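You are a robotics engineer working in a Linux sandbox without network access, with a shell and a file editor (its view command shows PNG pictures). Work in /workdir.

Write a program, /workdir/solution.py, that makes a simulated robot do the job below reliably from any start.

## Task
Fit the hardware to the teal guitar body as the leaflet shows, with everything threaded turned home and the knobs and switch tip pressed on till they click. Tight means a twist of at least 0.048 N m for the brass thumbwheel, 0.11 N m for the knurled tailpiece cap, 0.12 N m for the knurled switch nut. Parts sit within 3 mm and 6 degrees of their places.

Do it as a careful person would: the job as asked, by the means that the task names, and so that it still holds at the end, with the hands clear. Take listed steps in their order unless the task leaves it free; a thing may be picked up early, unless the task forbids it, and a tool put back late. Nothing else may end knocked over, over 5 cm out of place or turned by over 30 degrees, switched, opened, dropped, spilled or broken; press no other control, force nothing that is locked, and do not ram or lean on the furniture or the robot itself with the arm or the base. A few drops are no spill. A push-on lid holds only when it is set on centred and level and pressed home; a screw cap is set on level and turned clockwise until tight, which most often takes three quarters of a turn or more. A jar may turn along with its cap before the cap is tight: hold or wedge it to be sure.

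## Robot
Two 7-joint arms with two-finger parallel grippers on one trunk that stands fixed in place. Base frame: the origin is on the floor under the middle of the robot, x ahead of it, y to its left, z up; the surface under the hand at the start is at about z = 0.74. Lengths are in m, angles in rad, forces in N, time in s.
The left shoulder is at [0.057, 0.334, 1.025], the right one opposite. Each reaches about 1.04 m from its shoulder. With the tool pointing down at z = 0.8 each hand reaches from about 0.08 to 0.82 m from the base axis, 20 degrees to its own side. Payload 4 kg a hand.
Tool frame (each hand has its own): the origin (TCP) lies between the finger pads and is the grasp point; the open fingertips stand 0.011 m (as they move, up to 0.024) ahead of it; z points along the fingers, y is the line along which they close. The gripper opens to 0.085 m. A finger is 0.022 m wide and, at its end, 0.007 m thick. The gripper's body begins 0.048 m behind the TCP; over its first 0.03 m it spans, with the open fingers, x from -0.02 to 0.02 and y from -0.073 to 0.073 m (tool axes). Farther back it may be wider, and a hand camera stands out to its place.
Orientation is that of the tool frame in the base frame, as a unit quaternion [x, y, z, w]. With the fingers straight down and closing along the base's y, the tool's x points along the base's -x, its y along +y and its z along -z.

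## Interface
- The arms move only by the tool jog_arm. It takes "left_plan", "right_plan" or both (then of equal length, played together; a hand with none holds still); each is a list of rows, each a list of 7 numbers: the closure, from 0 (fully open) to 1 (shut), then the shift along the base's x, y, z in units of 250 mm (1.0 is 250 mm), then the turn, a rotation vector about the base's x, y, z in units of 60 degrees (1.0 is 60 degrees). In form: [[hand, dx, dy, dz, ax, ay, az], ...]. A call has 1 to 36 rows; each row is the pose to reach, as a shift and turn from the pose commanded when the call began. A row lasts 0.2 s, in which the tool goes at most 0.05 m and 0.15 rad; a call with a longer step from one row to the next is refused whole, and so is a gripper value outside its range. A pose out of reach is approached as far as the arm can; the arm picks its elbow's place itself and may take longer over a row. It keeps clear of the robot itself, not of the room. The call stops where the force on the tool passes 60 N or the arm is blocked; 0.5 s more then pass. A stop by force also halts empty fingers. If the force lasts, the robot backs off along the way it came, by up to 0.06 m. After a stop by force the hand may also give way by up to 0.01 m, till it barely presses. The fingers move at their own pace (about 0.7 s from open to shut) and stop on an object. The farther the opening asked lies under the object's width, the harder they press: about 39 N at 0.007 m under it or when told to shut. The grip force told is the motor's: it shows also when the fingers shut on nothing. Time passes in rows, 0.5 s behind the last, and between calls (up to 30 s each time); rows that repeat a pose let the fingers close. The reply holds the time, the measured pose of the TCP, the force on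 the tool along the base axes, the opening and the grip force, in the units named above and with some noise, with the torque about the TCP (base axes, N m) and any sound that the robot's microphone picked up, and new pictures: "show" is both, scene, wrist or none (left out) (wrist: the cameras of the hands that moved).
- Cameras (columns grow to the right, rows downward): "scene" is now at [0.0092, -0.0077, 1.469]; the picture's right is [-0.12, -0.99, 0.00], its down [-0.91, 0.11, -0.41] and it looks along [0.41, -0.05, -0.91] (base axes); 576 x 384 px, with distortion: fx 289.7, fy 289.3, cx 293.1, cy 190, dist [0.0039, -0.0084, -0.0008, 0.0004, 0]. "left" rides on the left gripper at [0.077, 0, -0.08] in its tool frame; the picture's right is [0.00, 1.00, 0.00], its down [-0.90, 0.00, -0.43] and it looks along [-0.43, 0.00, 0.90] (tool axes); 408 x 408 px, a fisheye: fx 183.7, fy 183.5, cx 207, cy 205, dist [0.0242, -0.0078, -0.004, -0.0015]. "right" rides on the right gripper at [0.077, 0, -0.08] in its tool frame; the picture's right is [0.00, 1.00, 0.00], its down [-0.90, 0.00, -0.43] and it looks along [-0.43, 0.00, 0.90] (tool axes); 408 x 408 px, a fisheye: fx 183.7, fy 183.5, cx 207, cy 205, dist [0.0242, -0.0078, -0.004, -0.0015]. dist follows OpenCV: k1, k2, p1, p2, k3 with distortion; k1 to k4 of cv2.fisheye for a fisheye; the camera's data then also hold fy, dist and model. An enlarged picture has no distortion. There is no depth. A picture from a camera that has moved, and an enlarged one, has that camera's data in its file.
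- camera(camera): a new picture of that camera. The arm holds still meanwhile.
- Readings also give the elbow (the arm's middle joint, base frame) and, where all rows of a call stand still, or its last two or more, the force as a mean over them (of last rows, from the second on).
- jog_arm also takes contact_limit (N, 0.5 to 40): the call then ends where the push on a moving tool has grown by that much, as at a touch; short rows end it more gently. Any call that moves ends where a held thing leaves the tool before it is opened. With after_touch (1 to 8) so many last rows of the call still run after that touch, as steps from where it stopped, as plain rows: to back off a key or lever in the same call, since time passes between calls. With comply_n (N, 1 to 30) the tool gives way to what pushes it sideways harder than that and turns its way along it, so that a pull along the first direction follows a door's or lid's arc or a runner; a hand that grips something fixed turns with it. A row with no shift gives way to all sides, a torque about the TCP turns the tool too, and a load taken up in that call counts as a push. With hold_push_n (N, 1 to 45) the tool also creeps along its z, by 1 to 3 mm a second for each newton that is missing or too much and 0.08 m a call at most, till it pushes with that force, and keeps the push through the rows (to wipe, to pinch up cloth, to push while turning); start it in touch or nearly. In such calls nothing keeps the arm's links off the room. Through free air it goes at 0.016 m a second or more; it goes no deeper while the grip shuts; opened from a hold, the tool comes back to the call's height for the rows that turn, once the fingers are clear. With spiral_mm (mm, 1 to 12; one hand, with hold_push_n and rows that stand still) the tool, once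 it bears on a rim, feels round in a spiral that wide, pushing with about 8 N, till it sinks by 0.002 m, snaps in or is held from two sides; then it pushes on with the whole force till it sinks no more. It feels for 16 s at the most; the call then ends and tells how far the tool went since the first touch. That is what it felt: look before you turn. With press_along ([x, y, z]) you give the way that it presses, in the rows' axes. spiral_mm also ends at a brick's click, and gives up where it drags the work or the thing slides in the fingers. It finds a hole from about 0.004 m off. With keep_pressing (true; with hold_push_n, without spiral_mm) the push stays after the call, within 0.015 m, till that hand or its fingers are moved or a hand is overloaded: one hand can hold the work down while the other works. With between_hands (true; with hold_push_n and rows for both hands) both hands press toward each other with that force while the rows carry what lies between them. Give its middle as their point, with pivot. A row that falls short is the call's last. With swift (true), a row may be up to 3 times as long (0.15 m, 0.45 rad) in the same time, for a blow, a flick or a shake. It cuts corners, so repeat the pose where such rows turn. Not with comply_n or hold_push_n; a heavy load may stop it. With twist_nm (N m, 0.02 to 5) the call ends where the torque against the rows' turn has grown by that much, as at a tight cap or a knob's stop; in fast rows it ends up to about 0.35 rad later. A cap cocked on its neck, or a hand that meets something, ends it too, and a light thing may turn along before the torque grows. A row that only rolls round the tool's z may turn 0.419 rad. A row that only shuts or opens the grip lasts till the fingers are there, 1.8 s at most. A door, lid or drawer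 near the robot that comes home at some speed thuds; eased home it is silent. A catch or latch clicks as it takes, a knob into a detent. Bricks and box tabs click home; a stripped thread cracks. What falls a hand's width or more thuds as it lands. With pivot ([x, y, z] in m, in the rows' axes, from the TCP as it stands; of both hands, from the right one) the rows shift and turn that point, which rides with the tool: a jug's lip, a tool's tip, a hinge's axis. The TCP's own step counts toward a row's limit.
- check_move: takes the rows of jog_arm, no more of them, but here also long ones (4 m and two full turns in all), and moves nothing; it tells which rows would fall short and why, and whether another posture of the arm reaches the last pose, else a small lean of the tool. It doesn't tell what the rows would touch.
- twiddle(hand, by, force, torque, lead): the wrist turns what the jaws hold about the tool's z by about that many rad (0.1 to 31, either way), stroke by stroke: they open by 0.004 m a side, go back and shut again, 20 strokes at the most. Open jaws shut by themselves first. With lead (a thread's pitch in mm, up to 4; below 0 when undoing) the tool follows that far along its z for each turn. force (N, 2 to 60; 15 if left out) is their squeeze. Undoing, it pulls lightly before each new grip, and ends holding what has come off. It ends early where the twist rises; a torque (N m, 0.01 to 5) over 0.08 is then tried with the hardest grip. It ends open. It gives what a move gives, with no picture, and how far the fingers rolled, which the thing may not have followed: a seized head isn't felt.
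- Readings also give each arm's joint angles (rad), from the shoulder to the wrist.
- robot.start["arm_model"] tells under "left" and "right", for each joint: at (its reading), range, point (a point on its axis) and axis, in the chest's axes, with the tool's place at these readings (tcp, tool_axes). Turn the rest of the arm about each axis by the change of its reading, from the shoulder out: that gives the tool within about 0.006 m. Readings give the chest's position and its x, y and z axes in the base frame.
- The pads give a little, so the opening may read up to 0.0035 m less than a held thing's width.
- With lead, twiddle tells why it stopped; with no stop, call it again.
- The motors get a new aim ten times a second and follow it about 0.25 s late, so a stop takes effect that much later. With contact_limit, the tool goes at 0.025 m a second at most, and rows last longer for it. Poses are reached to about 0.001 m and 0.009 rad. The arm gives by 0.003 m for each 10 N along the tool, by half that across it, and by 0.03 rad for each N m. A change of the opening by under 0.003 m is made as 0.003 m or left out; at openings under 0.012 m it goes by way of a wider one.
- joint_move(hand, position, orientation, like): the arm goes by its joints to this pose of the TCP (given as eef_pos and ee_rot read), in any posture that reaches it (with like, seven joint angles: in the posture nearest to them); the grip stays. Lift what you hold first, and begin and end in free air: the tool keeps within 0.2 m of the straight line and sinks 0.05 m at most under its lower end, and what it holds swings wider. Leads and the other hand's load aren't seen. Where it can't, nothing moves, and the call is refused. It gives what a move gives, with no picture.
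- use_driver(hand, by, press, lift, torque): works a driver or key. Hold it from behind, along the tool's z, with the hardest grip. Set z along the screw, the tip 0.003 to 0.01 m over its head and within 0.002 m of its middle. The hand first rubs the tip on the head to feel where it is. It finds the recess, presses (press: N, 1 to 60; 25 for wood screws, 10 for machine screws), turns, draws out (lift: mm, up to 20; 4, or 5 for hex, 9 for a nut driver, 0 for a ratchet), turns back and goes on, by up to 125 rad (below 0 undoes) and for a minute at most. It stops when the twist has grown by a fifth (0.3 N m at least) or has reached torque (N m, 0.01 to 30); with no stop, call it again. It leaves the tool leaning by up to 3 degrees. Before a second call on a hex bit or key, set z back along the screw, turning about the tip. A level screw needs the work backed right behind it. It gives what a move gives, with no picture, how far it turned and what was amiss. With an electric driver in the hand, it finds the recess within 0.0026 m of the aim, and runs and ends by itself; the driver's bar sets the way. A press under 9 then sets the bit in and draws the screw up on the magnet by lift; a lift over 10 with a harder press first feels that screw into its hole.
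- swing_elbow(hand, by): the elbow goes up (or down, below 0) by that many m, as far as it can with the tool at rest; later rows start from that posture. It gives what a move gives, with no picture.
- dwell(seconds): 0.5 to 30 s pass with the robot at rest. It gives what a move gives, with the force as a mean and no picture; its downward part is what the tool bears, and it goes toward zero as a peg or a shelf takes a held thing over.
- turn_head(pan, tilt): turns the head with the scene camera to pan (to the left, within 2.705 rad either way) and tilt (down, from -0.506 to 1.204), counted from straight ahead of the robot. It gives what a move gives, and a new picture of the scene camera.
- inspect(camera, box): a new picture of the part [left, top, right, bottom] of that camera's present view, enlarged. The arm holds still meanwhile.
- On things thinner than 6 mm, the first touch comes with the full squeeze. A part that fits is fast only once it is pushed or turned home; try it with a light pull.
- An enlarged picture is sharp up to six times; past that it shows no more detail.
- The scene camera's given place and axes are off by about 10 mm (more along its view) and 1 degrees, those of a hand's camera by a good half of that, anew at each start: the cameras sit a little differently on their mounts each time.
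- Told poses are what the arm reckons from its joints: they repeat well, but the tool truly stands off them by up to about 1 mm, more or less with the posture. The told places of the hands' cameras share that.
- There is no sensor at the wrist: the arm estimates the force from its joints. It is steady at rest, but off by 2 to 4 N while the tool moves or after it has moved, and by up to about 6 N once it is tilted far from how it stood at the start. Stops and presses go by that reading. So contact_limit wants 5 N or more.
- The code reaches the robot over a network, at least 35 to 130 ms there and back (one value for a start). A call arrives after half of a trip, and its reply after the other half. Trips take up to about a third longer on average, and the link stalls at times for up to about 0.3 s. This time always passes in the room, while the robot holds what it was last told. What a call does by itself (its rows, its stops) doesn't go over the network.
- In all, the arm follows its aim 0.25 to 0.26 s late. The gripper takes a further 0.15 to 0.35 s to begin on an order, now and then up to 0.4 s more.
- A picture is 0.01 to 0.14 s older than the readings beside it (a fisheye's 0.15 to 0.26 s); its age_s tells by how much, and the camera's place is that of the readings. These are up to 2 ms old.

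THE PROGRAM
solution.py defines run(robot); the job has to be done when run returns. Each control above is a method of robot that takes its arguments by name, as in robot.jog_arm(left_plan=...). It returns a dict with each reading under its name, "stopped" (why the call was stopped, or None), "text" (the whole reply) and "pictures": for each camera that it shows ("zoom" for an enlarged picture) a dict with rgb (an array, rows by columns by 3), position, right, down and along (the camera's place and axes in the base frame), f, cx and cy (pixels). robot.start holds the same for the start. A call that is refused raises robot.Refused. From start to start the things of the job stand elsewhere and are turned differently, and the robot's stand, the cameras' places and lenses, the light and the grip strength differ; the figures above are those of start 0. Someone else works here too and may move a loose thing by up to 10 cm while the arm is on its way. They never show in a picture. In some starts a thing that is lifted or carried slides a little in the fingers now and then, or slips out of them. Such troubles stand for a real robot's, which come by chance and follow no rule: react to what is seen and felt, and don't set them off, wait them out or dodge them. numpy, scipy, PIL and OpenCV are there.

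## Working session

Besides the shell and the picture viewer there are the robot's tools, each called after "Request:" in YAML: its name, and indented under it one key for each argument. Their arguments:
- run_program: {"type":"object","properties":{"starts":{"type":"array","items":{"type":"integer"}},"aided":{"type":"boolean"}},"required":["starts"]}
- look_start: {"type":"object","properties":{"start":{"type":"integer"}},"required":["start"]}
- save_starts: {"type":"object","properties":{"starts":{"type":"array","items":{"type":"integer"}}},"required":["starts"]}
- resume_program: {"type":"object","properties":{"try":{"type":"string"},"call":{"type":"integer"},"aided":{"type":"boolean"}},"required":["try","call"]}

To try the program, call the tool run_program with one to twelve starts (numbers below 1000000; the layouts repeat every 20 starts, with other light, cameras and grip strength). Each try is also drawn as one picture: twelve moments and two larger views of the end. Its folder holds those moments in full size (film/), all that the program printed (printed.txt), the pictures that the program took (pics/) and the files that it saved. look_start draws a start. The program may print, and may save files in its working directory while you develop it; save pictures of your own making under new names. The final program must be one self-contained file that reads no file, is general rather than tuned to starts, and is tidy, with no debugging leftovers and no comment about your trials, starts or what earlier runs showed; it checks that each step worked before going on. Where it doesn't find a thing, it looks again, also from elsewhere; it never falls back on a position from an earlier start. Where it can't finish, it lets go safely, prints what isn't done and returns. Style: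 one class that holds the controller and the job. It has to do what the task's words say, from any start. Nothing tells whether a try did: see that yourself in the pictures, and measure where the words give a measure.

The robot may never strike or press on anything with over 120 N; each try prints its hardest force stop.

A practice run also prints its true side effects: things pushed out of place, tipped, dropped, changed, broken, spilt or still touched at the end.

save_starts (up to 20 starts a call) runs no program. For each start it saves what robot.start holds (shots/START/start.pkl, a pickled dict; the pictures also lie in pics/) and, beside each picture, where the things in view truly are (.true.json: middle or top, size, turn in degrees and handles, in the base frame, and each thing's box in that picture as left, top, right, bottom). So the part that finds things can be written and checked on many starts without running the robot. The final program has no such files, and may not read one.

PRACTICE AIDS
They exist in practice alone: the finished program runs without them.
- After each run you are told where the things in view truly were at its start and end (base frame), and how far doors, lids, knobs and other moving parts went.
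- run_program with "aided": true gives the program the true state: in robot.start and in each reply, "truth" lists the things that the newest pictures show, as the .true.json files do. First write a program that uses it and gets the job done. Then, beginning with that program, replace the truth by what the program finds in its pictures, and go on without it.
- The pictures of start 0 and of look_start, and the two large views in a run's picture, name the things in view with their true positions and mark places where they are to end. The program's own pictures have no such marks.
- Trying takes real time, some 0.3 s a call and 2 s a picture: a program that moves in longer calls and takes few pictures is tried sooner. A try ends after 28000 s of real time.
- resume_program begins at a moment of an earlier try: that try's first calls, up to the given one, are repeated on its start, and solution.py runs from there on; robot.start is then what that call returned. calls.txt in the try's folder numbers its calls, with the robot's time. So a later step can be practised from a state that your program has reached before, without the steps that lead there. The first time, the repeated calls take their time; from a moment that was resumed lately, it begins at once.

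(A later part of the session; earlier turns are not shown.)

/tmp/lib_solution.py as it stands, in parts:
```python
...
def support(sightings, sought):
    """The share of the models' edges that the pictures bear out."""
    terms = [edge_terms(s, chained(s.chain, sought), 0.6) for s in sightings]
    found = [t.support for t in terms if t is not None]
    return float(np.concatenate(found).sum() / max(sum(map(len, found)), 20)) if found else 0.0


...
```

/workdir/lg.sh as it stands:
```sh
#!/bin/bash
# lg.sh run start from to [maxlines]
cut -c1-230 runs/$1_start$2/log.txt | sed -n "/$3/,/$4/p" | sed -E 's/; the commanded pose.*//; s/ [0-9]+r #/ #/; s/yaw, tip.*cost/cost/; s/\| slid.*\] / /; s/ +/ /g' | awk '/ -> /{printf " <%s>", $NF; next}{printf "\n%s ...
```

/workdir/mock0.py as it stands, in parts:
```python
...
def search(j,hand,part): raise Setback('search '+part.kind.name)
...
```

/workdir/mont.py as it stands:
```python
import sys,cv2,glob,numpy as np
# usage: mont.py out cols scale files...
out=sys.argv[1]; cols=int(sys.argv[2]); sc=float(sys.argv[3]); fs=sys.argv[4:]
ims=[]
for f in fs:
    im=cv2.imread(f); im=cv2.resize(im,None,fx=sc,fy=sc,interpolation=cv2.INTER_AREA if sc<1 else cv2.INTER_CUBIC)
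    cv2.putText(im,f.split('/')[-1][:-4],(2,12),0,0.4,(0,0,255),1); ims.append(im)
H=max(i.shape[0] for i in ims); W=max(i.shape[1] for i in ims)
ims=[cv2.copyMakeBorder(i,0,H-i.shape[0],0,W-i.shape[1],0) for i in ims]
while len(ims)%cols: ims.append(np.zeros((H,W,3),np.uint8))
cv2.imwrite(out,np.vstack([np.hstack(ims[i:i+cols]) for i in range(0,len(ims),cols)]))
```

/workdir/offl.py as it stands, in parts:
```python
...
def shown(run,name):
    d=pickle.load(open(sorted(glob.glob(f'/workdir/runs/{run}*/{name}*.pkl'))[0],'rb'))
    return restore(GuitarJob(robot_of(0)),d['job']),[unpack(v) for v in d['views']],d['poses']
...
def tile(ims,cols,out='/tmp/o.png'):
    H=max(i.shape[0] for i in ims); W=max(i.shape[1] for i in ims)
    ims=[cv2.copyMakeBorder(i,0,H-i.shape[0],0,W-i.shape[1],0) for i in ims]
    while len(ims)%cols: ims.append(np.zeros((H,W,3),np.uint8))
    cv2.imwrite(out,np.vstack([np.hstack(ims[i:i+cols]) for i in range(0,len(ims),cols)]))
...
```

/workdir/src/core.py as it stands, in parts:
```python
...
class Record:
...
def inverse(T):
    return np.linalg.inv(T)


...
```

View /tmp/o.png

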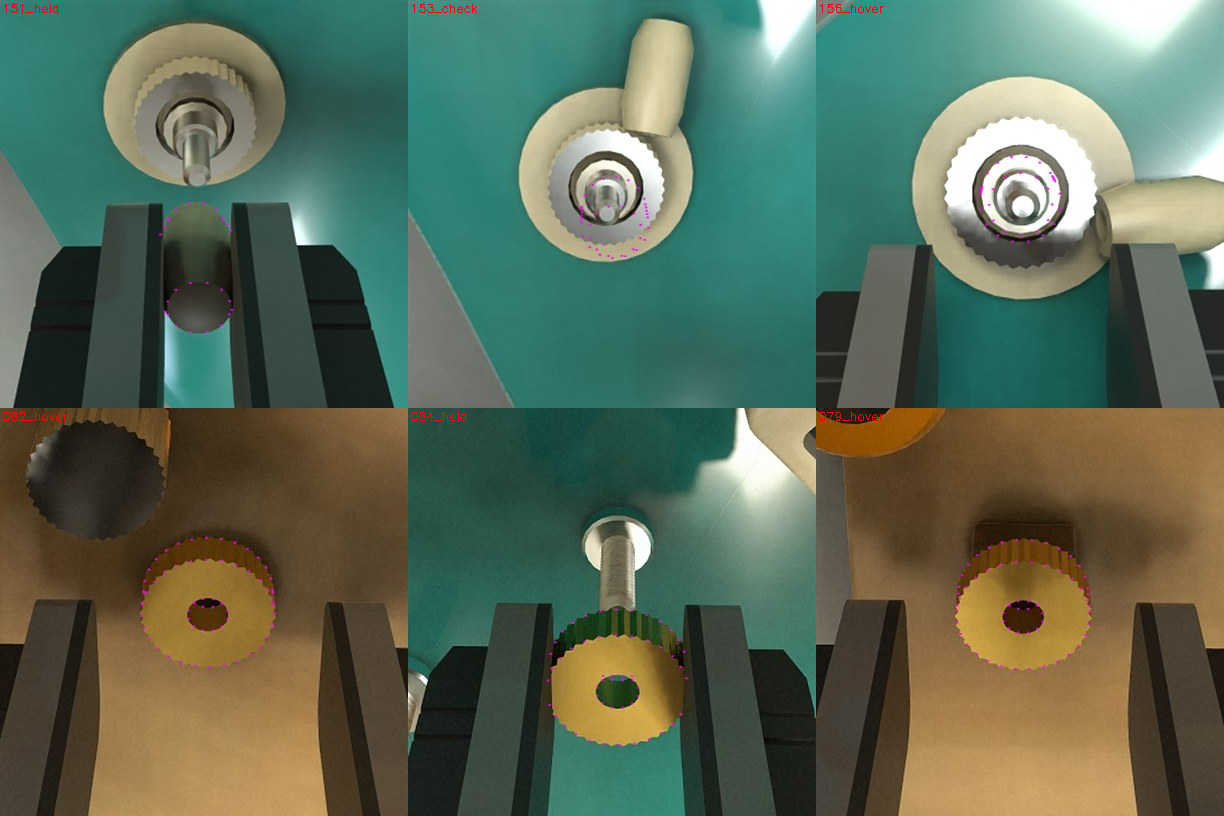

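```bash
cd /workdir && cat > stats.py <<'EOF'
import sys,re,glob,collections,numpy as np
D=collections.defaultdict(lambda:collections.defaultdict(list))
for f in sorted(glob.glob(f'/workdir/runs/{sys.argv[1]}_start*/log.txt')):
    k=None
    for l in open(f):
        if m:=re.search(r'===== (.*) (\d+)',l): k=m[1]
        if not k: continue
        for key,pat in dict(exam=r'examined.*fit ([-\d.]+)',hover=r'hover .*? fit ([-\d.]+)',held=r'in hand.*\] ([\d.]+) \|',target=r'target.*fit ([\d.]+)',chk=r'checked \[.*fit ([\d.]+)',mis=r'checked \[.*\] ([\d.]+) fit',
            foot=r'lowered 0 foot ([-\d.]+)',circ=r'lowered ([1-9][\d.]*) foot',top=r'touched top ([-\d.]+)',clickz=r'pressed ([-\d.]+) .*\] 1 ',roll=r'fingers rolled: ([\d.]+)').items():
            if m:=re.search(pat,l): D[k][key].append(float(m[1]))
for k,d in D.items():
    print(k+':','; '.join(f"{key} n{len(v)} {np.min(v):.2f}/{np.percentile(v,15):.2f}/{np.median(v):.2f}/{np.max(v):.2f}" for key,v in d.items() if key in sys.argv[2:] or len(sys.argv)==2))
EOF
python3 stats.py 018 chk mis foot circ top clickz held; grep -h "heard" runs/018*/log.txt | sed -E 's/.*(heard: [a-z ,]+).*/\1/' | sort | uniq -c; ./lg.sh 018 23 "===== thumbwheel 6" "===== thumbwheel 7" | grep -E "twiddle|strokes" | cut -c1-250;  ./lg.sh 018 23 "===== switch nut" "===== amber" | grep -E "twiddle" | cut -c1-250;  ./lg.sh 018 23 "===== tailpiece cap 10" "===== tailpiece cap 11" | grep -E "twiddle" | cut -c1-250
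```

```text
foam pad: held n23 0.68/0.87/0.90/0.93; foot n22 -10.28/-6.89/-6.13/-4.07; chk n22 0.87/0.94/0.98/1.00; mis n22 0.15/0.25/0.39/0.65
black pickup: held n12 0.46/0.82/0.83/0.87; foot n11 -15.07/-14.93/-14.61/-14.21; chk n11 0.84/0.85/0.85/0.88; mis n11 0.12/0.13/0.19/0.37
silver pickup: held n13 0.26/0.83/0.87/0.88; foot n12 -16.11/-15.06/-14.52/-13.29; chk n12 0.35/0.67/0.85/0.90; mis n12 0.09/0.18/0.34/0.55
pickup ring: held n26 0.49/0.89/0.91/0.93; foot n24 -1.27/-0.55/0.22/1.35; chk n24 0.71/0.90/0.94/0.95; mis n24 0.09/0.22/0.34/0.66
thumbwheel: held n24 0.87/0.91/0.94/0.96; foot n24 4.88/6.24/6.62/20.22; chk n23 0.29/0.80/0.82/0.86; mis n23 0.04/0.28/0.36/0.68; circ n2 1.20/1.20/1.20/1.20
tailpiece: held n14 0.67/0.75/0.81/0.85; foot n12 2.81/3.12/3.36/4.62; chk n12 0.75/0.79/0.81/0.85; mis n12 0.10/0.12/0.18/0.36
saddle bridge: held n12 0.81/0.83/0.86/0.90; foot n12 7.45/8.02/8.25/8.75; chk n12 0.86/0.87/0.89/0.92; mis n12 0.05/0.11/0.17/0.31
tailpiece cap: held n24 0.86/0.87/0.90/0.96; foot n24 21.86/22.40/22.59/24.02; chk n24 0.74/0.78/0.82/0.90; mis n24 0.08/0.10/0.20/0.66; circ n1 1.20/1.20/1.20/1.20
jack plate: held n13 0.78/0.79/0.84/0.90; foot n13 -19.30/-18.37/-17.53/5.21; chk n12 0.91/0.91/0.93/0.95; mis n12 0.16/0.18/0.26/0.48; circ n4 1.20/1.56/2.40/3.60
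switch washer: held n12 0.88/0.89/0.93/0.96; foot n12 1.42/1.55/2.05/3.96; chk n12 0.87/0.89/0.93/0.96; mis n12 0.11/0.16/0.21/0.31
switch nut: held n11 0.86/0.88/0.93/0.96; foot n11 6.60/6.70/7.22/8.35; circ n11 1.20/1.20/1.20/1.20; chk n11 0.88/0.90/0.92/0.95; mis n11 0.28/0.32/0.44/0.71
amber knob: held n24 0.91/0.92/0.94/0.97; foot n24 3.02/3.23/3.91/15.33; top n24 -1.11/-0.91/-0.20/0.73; clickz n24 -2.75/-2.27/-1.77/-1.07; chk n24 0.87/0.92/0.93/0.97; mis n24 0.06/0.10/0.14/0.29; circ n2 1.20/1.20/1.20/1.20
black knob: held n32 0.24/0.83/0.90/0.95; foot n23 2.72/3.52/4.00/15.44; circ n9 1.20/1.20/1.20/1.20; top n23 -1.62/-0.88/-0.52/0.49; clickz n23 -3.12/-2.43/-2.01/-1.24; chk n23 0.76/0.80/0.86/0.94; mis n23 0.09/0.18/0.25/0.58
switch tip: held n12 0.82/0.85/0.90/0.96; foot n12 20.46/20.63/20.74/23.11; top n12 -3.85/-3.27/-2.92/6.46; clickz n4 -2.87/-2.54/-2.04/-1.83; chk n12 0.33/0.40/0.52/0.92; mis n12 0.14/0.22/0.31/0.50
     51 heard: snap
      4 heard: thud
[378s #292] strokes None [ 0.09 -0.44 -0. ] 0.54 [0.1, 0.0, -1.0]
[389s #293] strokes None [ 0.69 -0.04 0.5 ] 0.55 [0.4, 0.2, -1.7]
[400s #294] strokes None [ 0.19 -0.14 0.1 ] 0.58 [-0.4, 0.5, -1.5]
[411s #295] strokes None [ 0.59 -0.04 -0. ] 0.52 [0.0, 1.5, 0.1]
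[422s #296] strokes None [ 0.49 -0.54 -0.1 ] 0.49 [0.2, 1.0, -0.3]
[434s #297] twiddle ['fingers rolled: 0.209', 'strokes: 2', 'stopped: the twist at the wrist rose to the torque asked for']
[446s #298] twiddle ['fingers rolled: 0.035', 'strokes: 2', 'stopped: the twist at the wrist rose to the torque asked for']
[1080s #574] twiddle ['fingers rolled: 7.994', 'strokes: 4']
[1107s #575] twiddle ['fingers rolled: 3.944', 'strokes: 4', 'stopped: the twist at the wrist rose to the torque asked for']
[1118s #576] twiddle ['fingers rolled: 0.035', 'strokes: 2', 'stopped: the twist at the wrist rose to the torque asked for']
[747s #437] twiddle ['fingers rolled: 0.209', 'strokes: 2', 'stopped: the twist at the wrist rose to the torque asked for']
[758s #438] twiddle ['fingers rolled: 0.017', 'strokes: 2', 'stopped: the twist at the wrist rose to the torque asked for']
```

```bash
cd /workdir && for s in 25 27 29; do echo "-- $s"; ./lg.sh 018 $s "===== thumbwheel 6" ZZZ 2000 | grep -B3 -A2 "SETBACK the left arm was stopped" | grep -v "SETBACK the left arm was" | cut -c1-135; done; ./lg.sh 018 28 "===== jack" "===== switch w" | cut -c1-150 | head -14; ./lg.sh 018 20 "===== black knob 17" ZZZ 200 | grep -B2 "fell" | cut -c1-150;  python3 mont.py /tmp/o.png 3 1 $(./lg.sh 018 23 "===== saddle" "===== tailpiece cap" | grep -o -E "[0-9]+_(hover|held|check)" | sed 's/^/runs\/018_start23\//; s/$/.jpg/')
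```

```text
-- 25
[977s #646] hover [-0.26 -0.54 0.13] fit 0.88 cost 0.87 (23.5, 13.5) True depth 7.30 <082_hover>
[980s #648] gripped 14.00 37.70 short 0.80 [ 0.08 -0.65 -0.85 -0.08 0.25 0.14]
[982s #650] jog_arm ['stopped in row 1 (left hand): the held thing left the tool
[997s #662] found saddle bridge [613.08 447.77 748.94] tilt 8.33 fit 0.86 <083_search>
[1006s #668] examined saddle bridge [612.98 447.94 748.72] [-0.1 0.16 -0.21] tilt 9.34 fit 0.91 colour 0.00 <084_examine>
-- 27
[678s #439] hover [ 0.06 -0.3 -0.39] fit 0.88 cost 0.42 (27.7, 17.7) True depth 11.70 <065_hover>
[681s #441] gripped 18.00 31.70 short 0.28 [-0.48 0.04 -0.08 -0.12 0.09 -0.09]
[682s #442] jog_arm ['stopped in row 3 (left hand): the held thing left the tool
[696s #454] found tailpiece [754.99 361.15 747.22] tilt 6.23 fit 0.80 <066_search>
[704s #460] examined tailpiece [754.11 361.96 747.07] [-0.88 0.81 -0.15] tilt 0.00 fit 0.73 colour 0.00 <067_examine>
--
[1079s #639] hover [-0.11 -0.37 0.62] fit 0.77 cost 28.75 (36.4, 32) False depth 23.92 <097_hover>
[1083s #641] gripped 31.20 31.60 short -0.14 [-0.29 0.18 0.13 0.02 0.06 -0.01]
[1084s #642] jog_arm ['stopped in row 3 (left hand): the held thing left the tool
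[1098s #654] found jack plate [764.76 237. 751.07] tilt 71.00 fit 0.57 <098_search>
[1107s #660] examined jack plate [764.87 237.16 750.64] [ 0.12 0.16 -0.43] tilt 71.00 fit 0.73 colour 0.00 <099_examine>
-- 29
[617s #384] hover [0.3 0.22 0.23] fit 0.85 cost 1.34 (23.5, 13.5) True depth 7.30 <058_hover>
[620s #386] gripped 14.10 31.60 short -0.11 [-0.67 0.37 0.21 0.08 0.07 -0.05]
[623s #388] jog_arm ['stopped in row 4 (left hand): the held thing left the tool
[637s #400] found saddle bridge [555.36 510.19 751.11] tilt 1.98 fit 0.87 <059_search>
[646s #406] examined saddle bridge [555.1 510.2 751.21] [-0.26 0.01 0.1 ] tilt 0.00 fit 0.82 colour 0.00 <060_examine>
--
[846s #506] hover [-0.13 -0.75 0.25] fit 0.92 cost 27.59 (25.7, 15.7) False depth 10.53 <077_hover>
[849s #508] gripped 14.40 32.00 short -0.13 [ 0.4 0.43 -1.42 -0.09 0.09 0.08]
[850s #509] jog_arm ['stopped in row 3 (left hand): the held thing left the tool
[865s #521] found tailpiece cap [319.7 302.73 746.7 ] tilt 6.60 fit 0.56 <078_search>
[873s #527] examined tailpiece cap [321.5 303.33 745.58] [ 1.81 0.6 -1.11] tilt 0.00 fit 0.49 colour 0.00 <079_examine>
--
[1356s #752] hover [-0.09 -0.22 0.38] fit 0.93 cost 0.01 (33.5, 23.5) True depth 13.60 <116_hover>
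[1359s #754] gripped 22.70 31.90 short 0.19 [ 0.14 -0.26 -0.29 -0.2 0.18 -0.17]
[1362s #756] jog_arm ['heard: thud', 'stopped in row 9 (left hand): the held thing left the tool
[1403s #810] found amber knob [618.5 592.76 749.17] tilt 90.00 fit 0.81 <119_search>
[1414s #816] examined amber knob [618.18 592.96 750.12] [-0.32 0.2 0.95] tilt 90.00 fit 0.84 colour 0.00 <120_examine>

[940s #502] ===== jack plate 12
[947s #508] examined jack plate [624.2 276.97 760.05] [-0.31 -0.28 0.14] tilt 0.00 fit 0.69 colour 0.00 <078_examine>
[951s #511] hover [-0.01 0.31 -0.01] fit 0.83 cost 0.04 (42, 32) True depth 8.40 <079_hover>
[954s #513] gripped 31.60 38.70 short 0.14 [ 0.17 -0.06 -0.33 -0.17 0.02 0.13]
[961s #520] target [ 0.02 -0.05 -0.06] 0.19 fit 0.91 <080_target>
[964s #523] in hand [ 0.26 0.08 -0.01] [-0.05 0.29 -0. ] 0.85 0.85 w 31.60 <081_held>
[964s #523] target [-0.19 -0.1 -0.08] 0.14 fit 0.91 <082_target>
[966s #524] over entry [ -0.16 -0.06 -19.77 -0.16 0.3 0.13] yaw -0.55
[967s #525] jog_arm ['stopped in row 1 (left hand): the held thing left the tool
[967s #525] lowered 0 foot 5.21 wanted -16.76 [1.06 0.77] [3.0, 1.0, -0.2] 0.00
[972s #527] lowered 1.20 foot 5.21 wanted -16.76 [4.06 3.57] [1.7, 1.7, 1.2] 0.00
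[977s #529] lowered 2.00 foot 3.81 wanted -16.76 [4.66 4.17] [2.2, 3.4, 0.7] 0.00
[982s #531] lowered 2.80 foot 1.61 wanted -16.76 [5.06 2.87] [2.0, -0.3, 0.5] 0.00
[3884s #1575] SETBACK the body has moved 
[3888s #1577] setting down black knob lean 14.78 tilt 6.16 fall 0.00 cost 0.50
[3891s #1578] SETBACK the left arm fell 16 mm short 
--
[4145s #1766] target [-0.63 -0.02 -0.29] -0.02 fit 0.82 <185_target>
[4148s #1769] in hand [-0.34 0.1 -0.5 ] [ 0.01 -3.8 0. ] 0.53 0.90 w 22.30 <186_held>
[4150s #1770] SETBACK the left arm fell 18 mm short 
```

View /tmp/o.png

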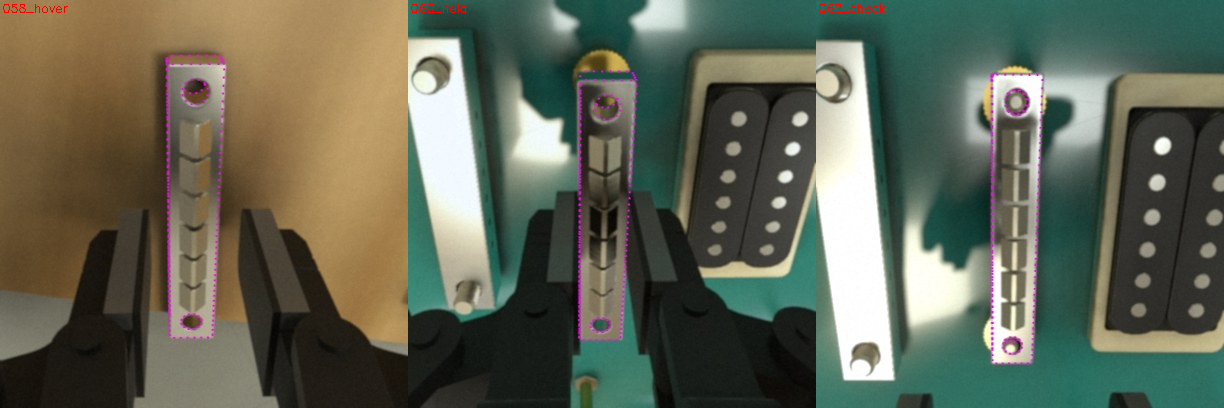

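```bash
cd /workdir && cat > /tmp/a.py <<'EOF'
exec(open('/workdir/offl.py').read())
import re
res=[]
for s in (21,22,23,24,26,30):
    t=open(f'/workdir/runs/018_start{s}/log.txt').read().split('===== saddle')[1].split('=====')[0]
    V=[]
    for n in re.findall(r'-> (\d+_(?:examine|hover|check))',t):
        j,views,poses=shown(f'018_start{s}',n); V+=[(v,poses[0]) for v in views]
    def sup(y,z):
        o=[]
        for v,T in V:
            x=np.arange(-28,28,1.5); P=np.c_[x,np.full_like(x,y),np.full_like(x,z)]
            o.append(Record(view=v,points=P,tangents=np.tile((1.,0,0),(len(x),1)),chain=[inverse(v.camera),T]))
        return support(o,{})
    res.append([[sup(y,z) for z in np.arange(8,16,1.)] for y in (0,3,3.5,4,4.5,-3,-3.5,-4,-4.5)])
print(np.mean(res,0))
t=open('/workdir/runs/018_start28/log.txt').read().split('===== tailpiece 8')[1].split('=====')[0]
ims=[]
for n in re.findall(r'-> (\d+_(?:examine|hover))',t)[:2]:
    j,views,poses=shown('018_start28',n); ims+=[v.rgb[:,:,::-1] for v in views]
tile(ims,3)
EOF
python3 /tmp/a.py
```

```text
[[0.41 0.57 0.66 0.57 0.4  0.37 0.54 0.66]
 [0.18 0.13 0.2  0.31 0.37 0.31 0.24 0.21]
 [0.52 0.6  0.64 0.57 0.47 0.41 0.4  0.41]
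 [0.78 0.86 0.78 0.62 0.46 0.36 0.31 0.35]
 [0.43 0.34 0.32 0.34 0.35 0.35 0.36 0.37]
 [0.17 0.1  0.11 0.19 0.27 0.31 0.26 0.18]
 [0.52 0.5  0.51 0.5  0.44 0.35 0.28 0.25]
 [0.74 0.87 0.83 0.66 0.5  0.41 0.39 0.39]
 [0.42 0.42 0.42 0.44 0.4  0.31 0.28 0.32]]
```

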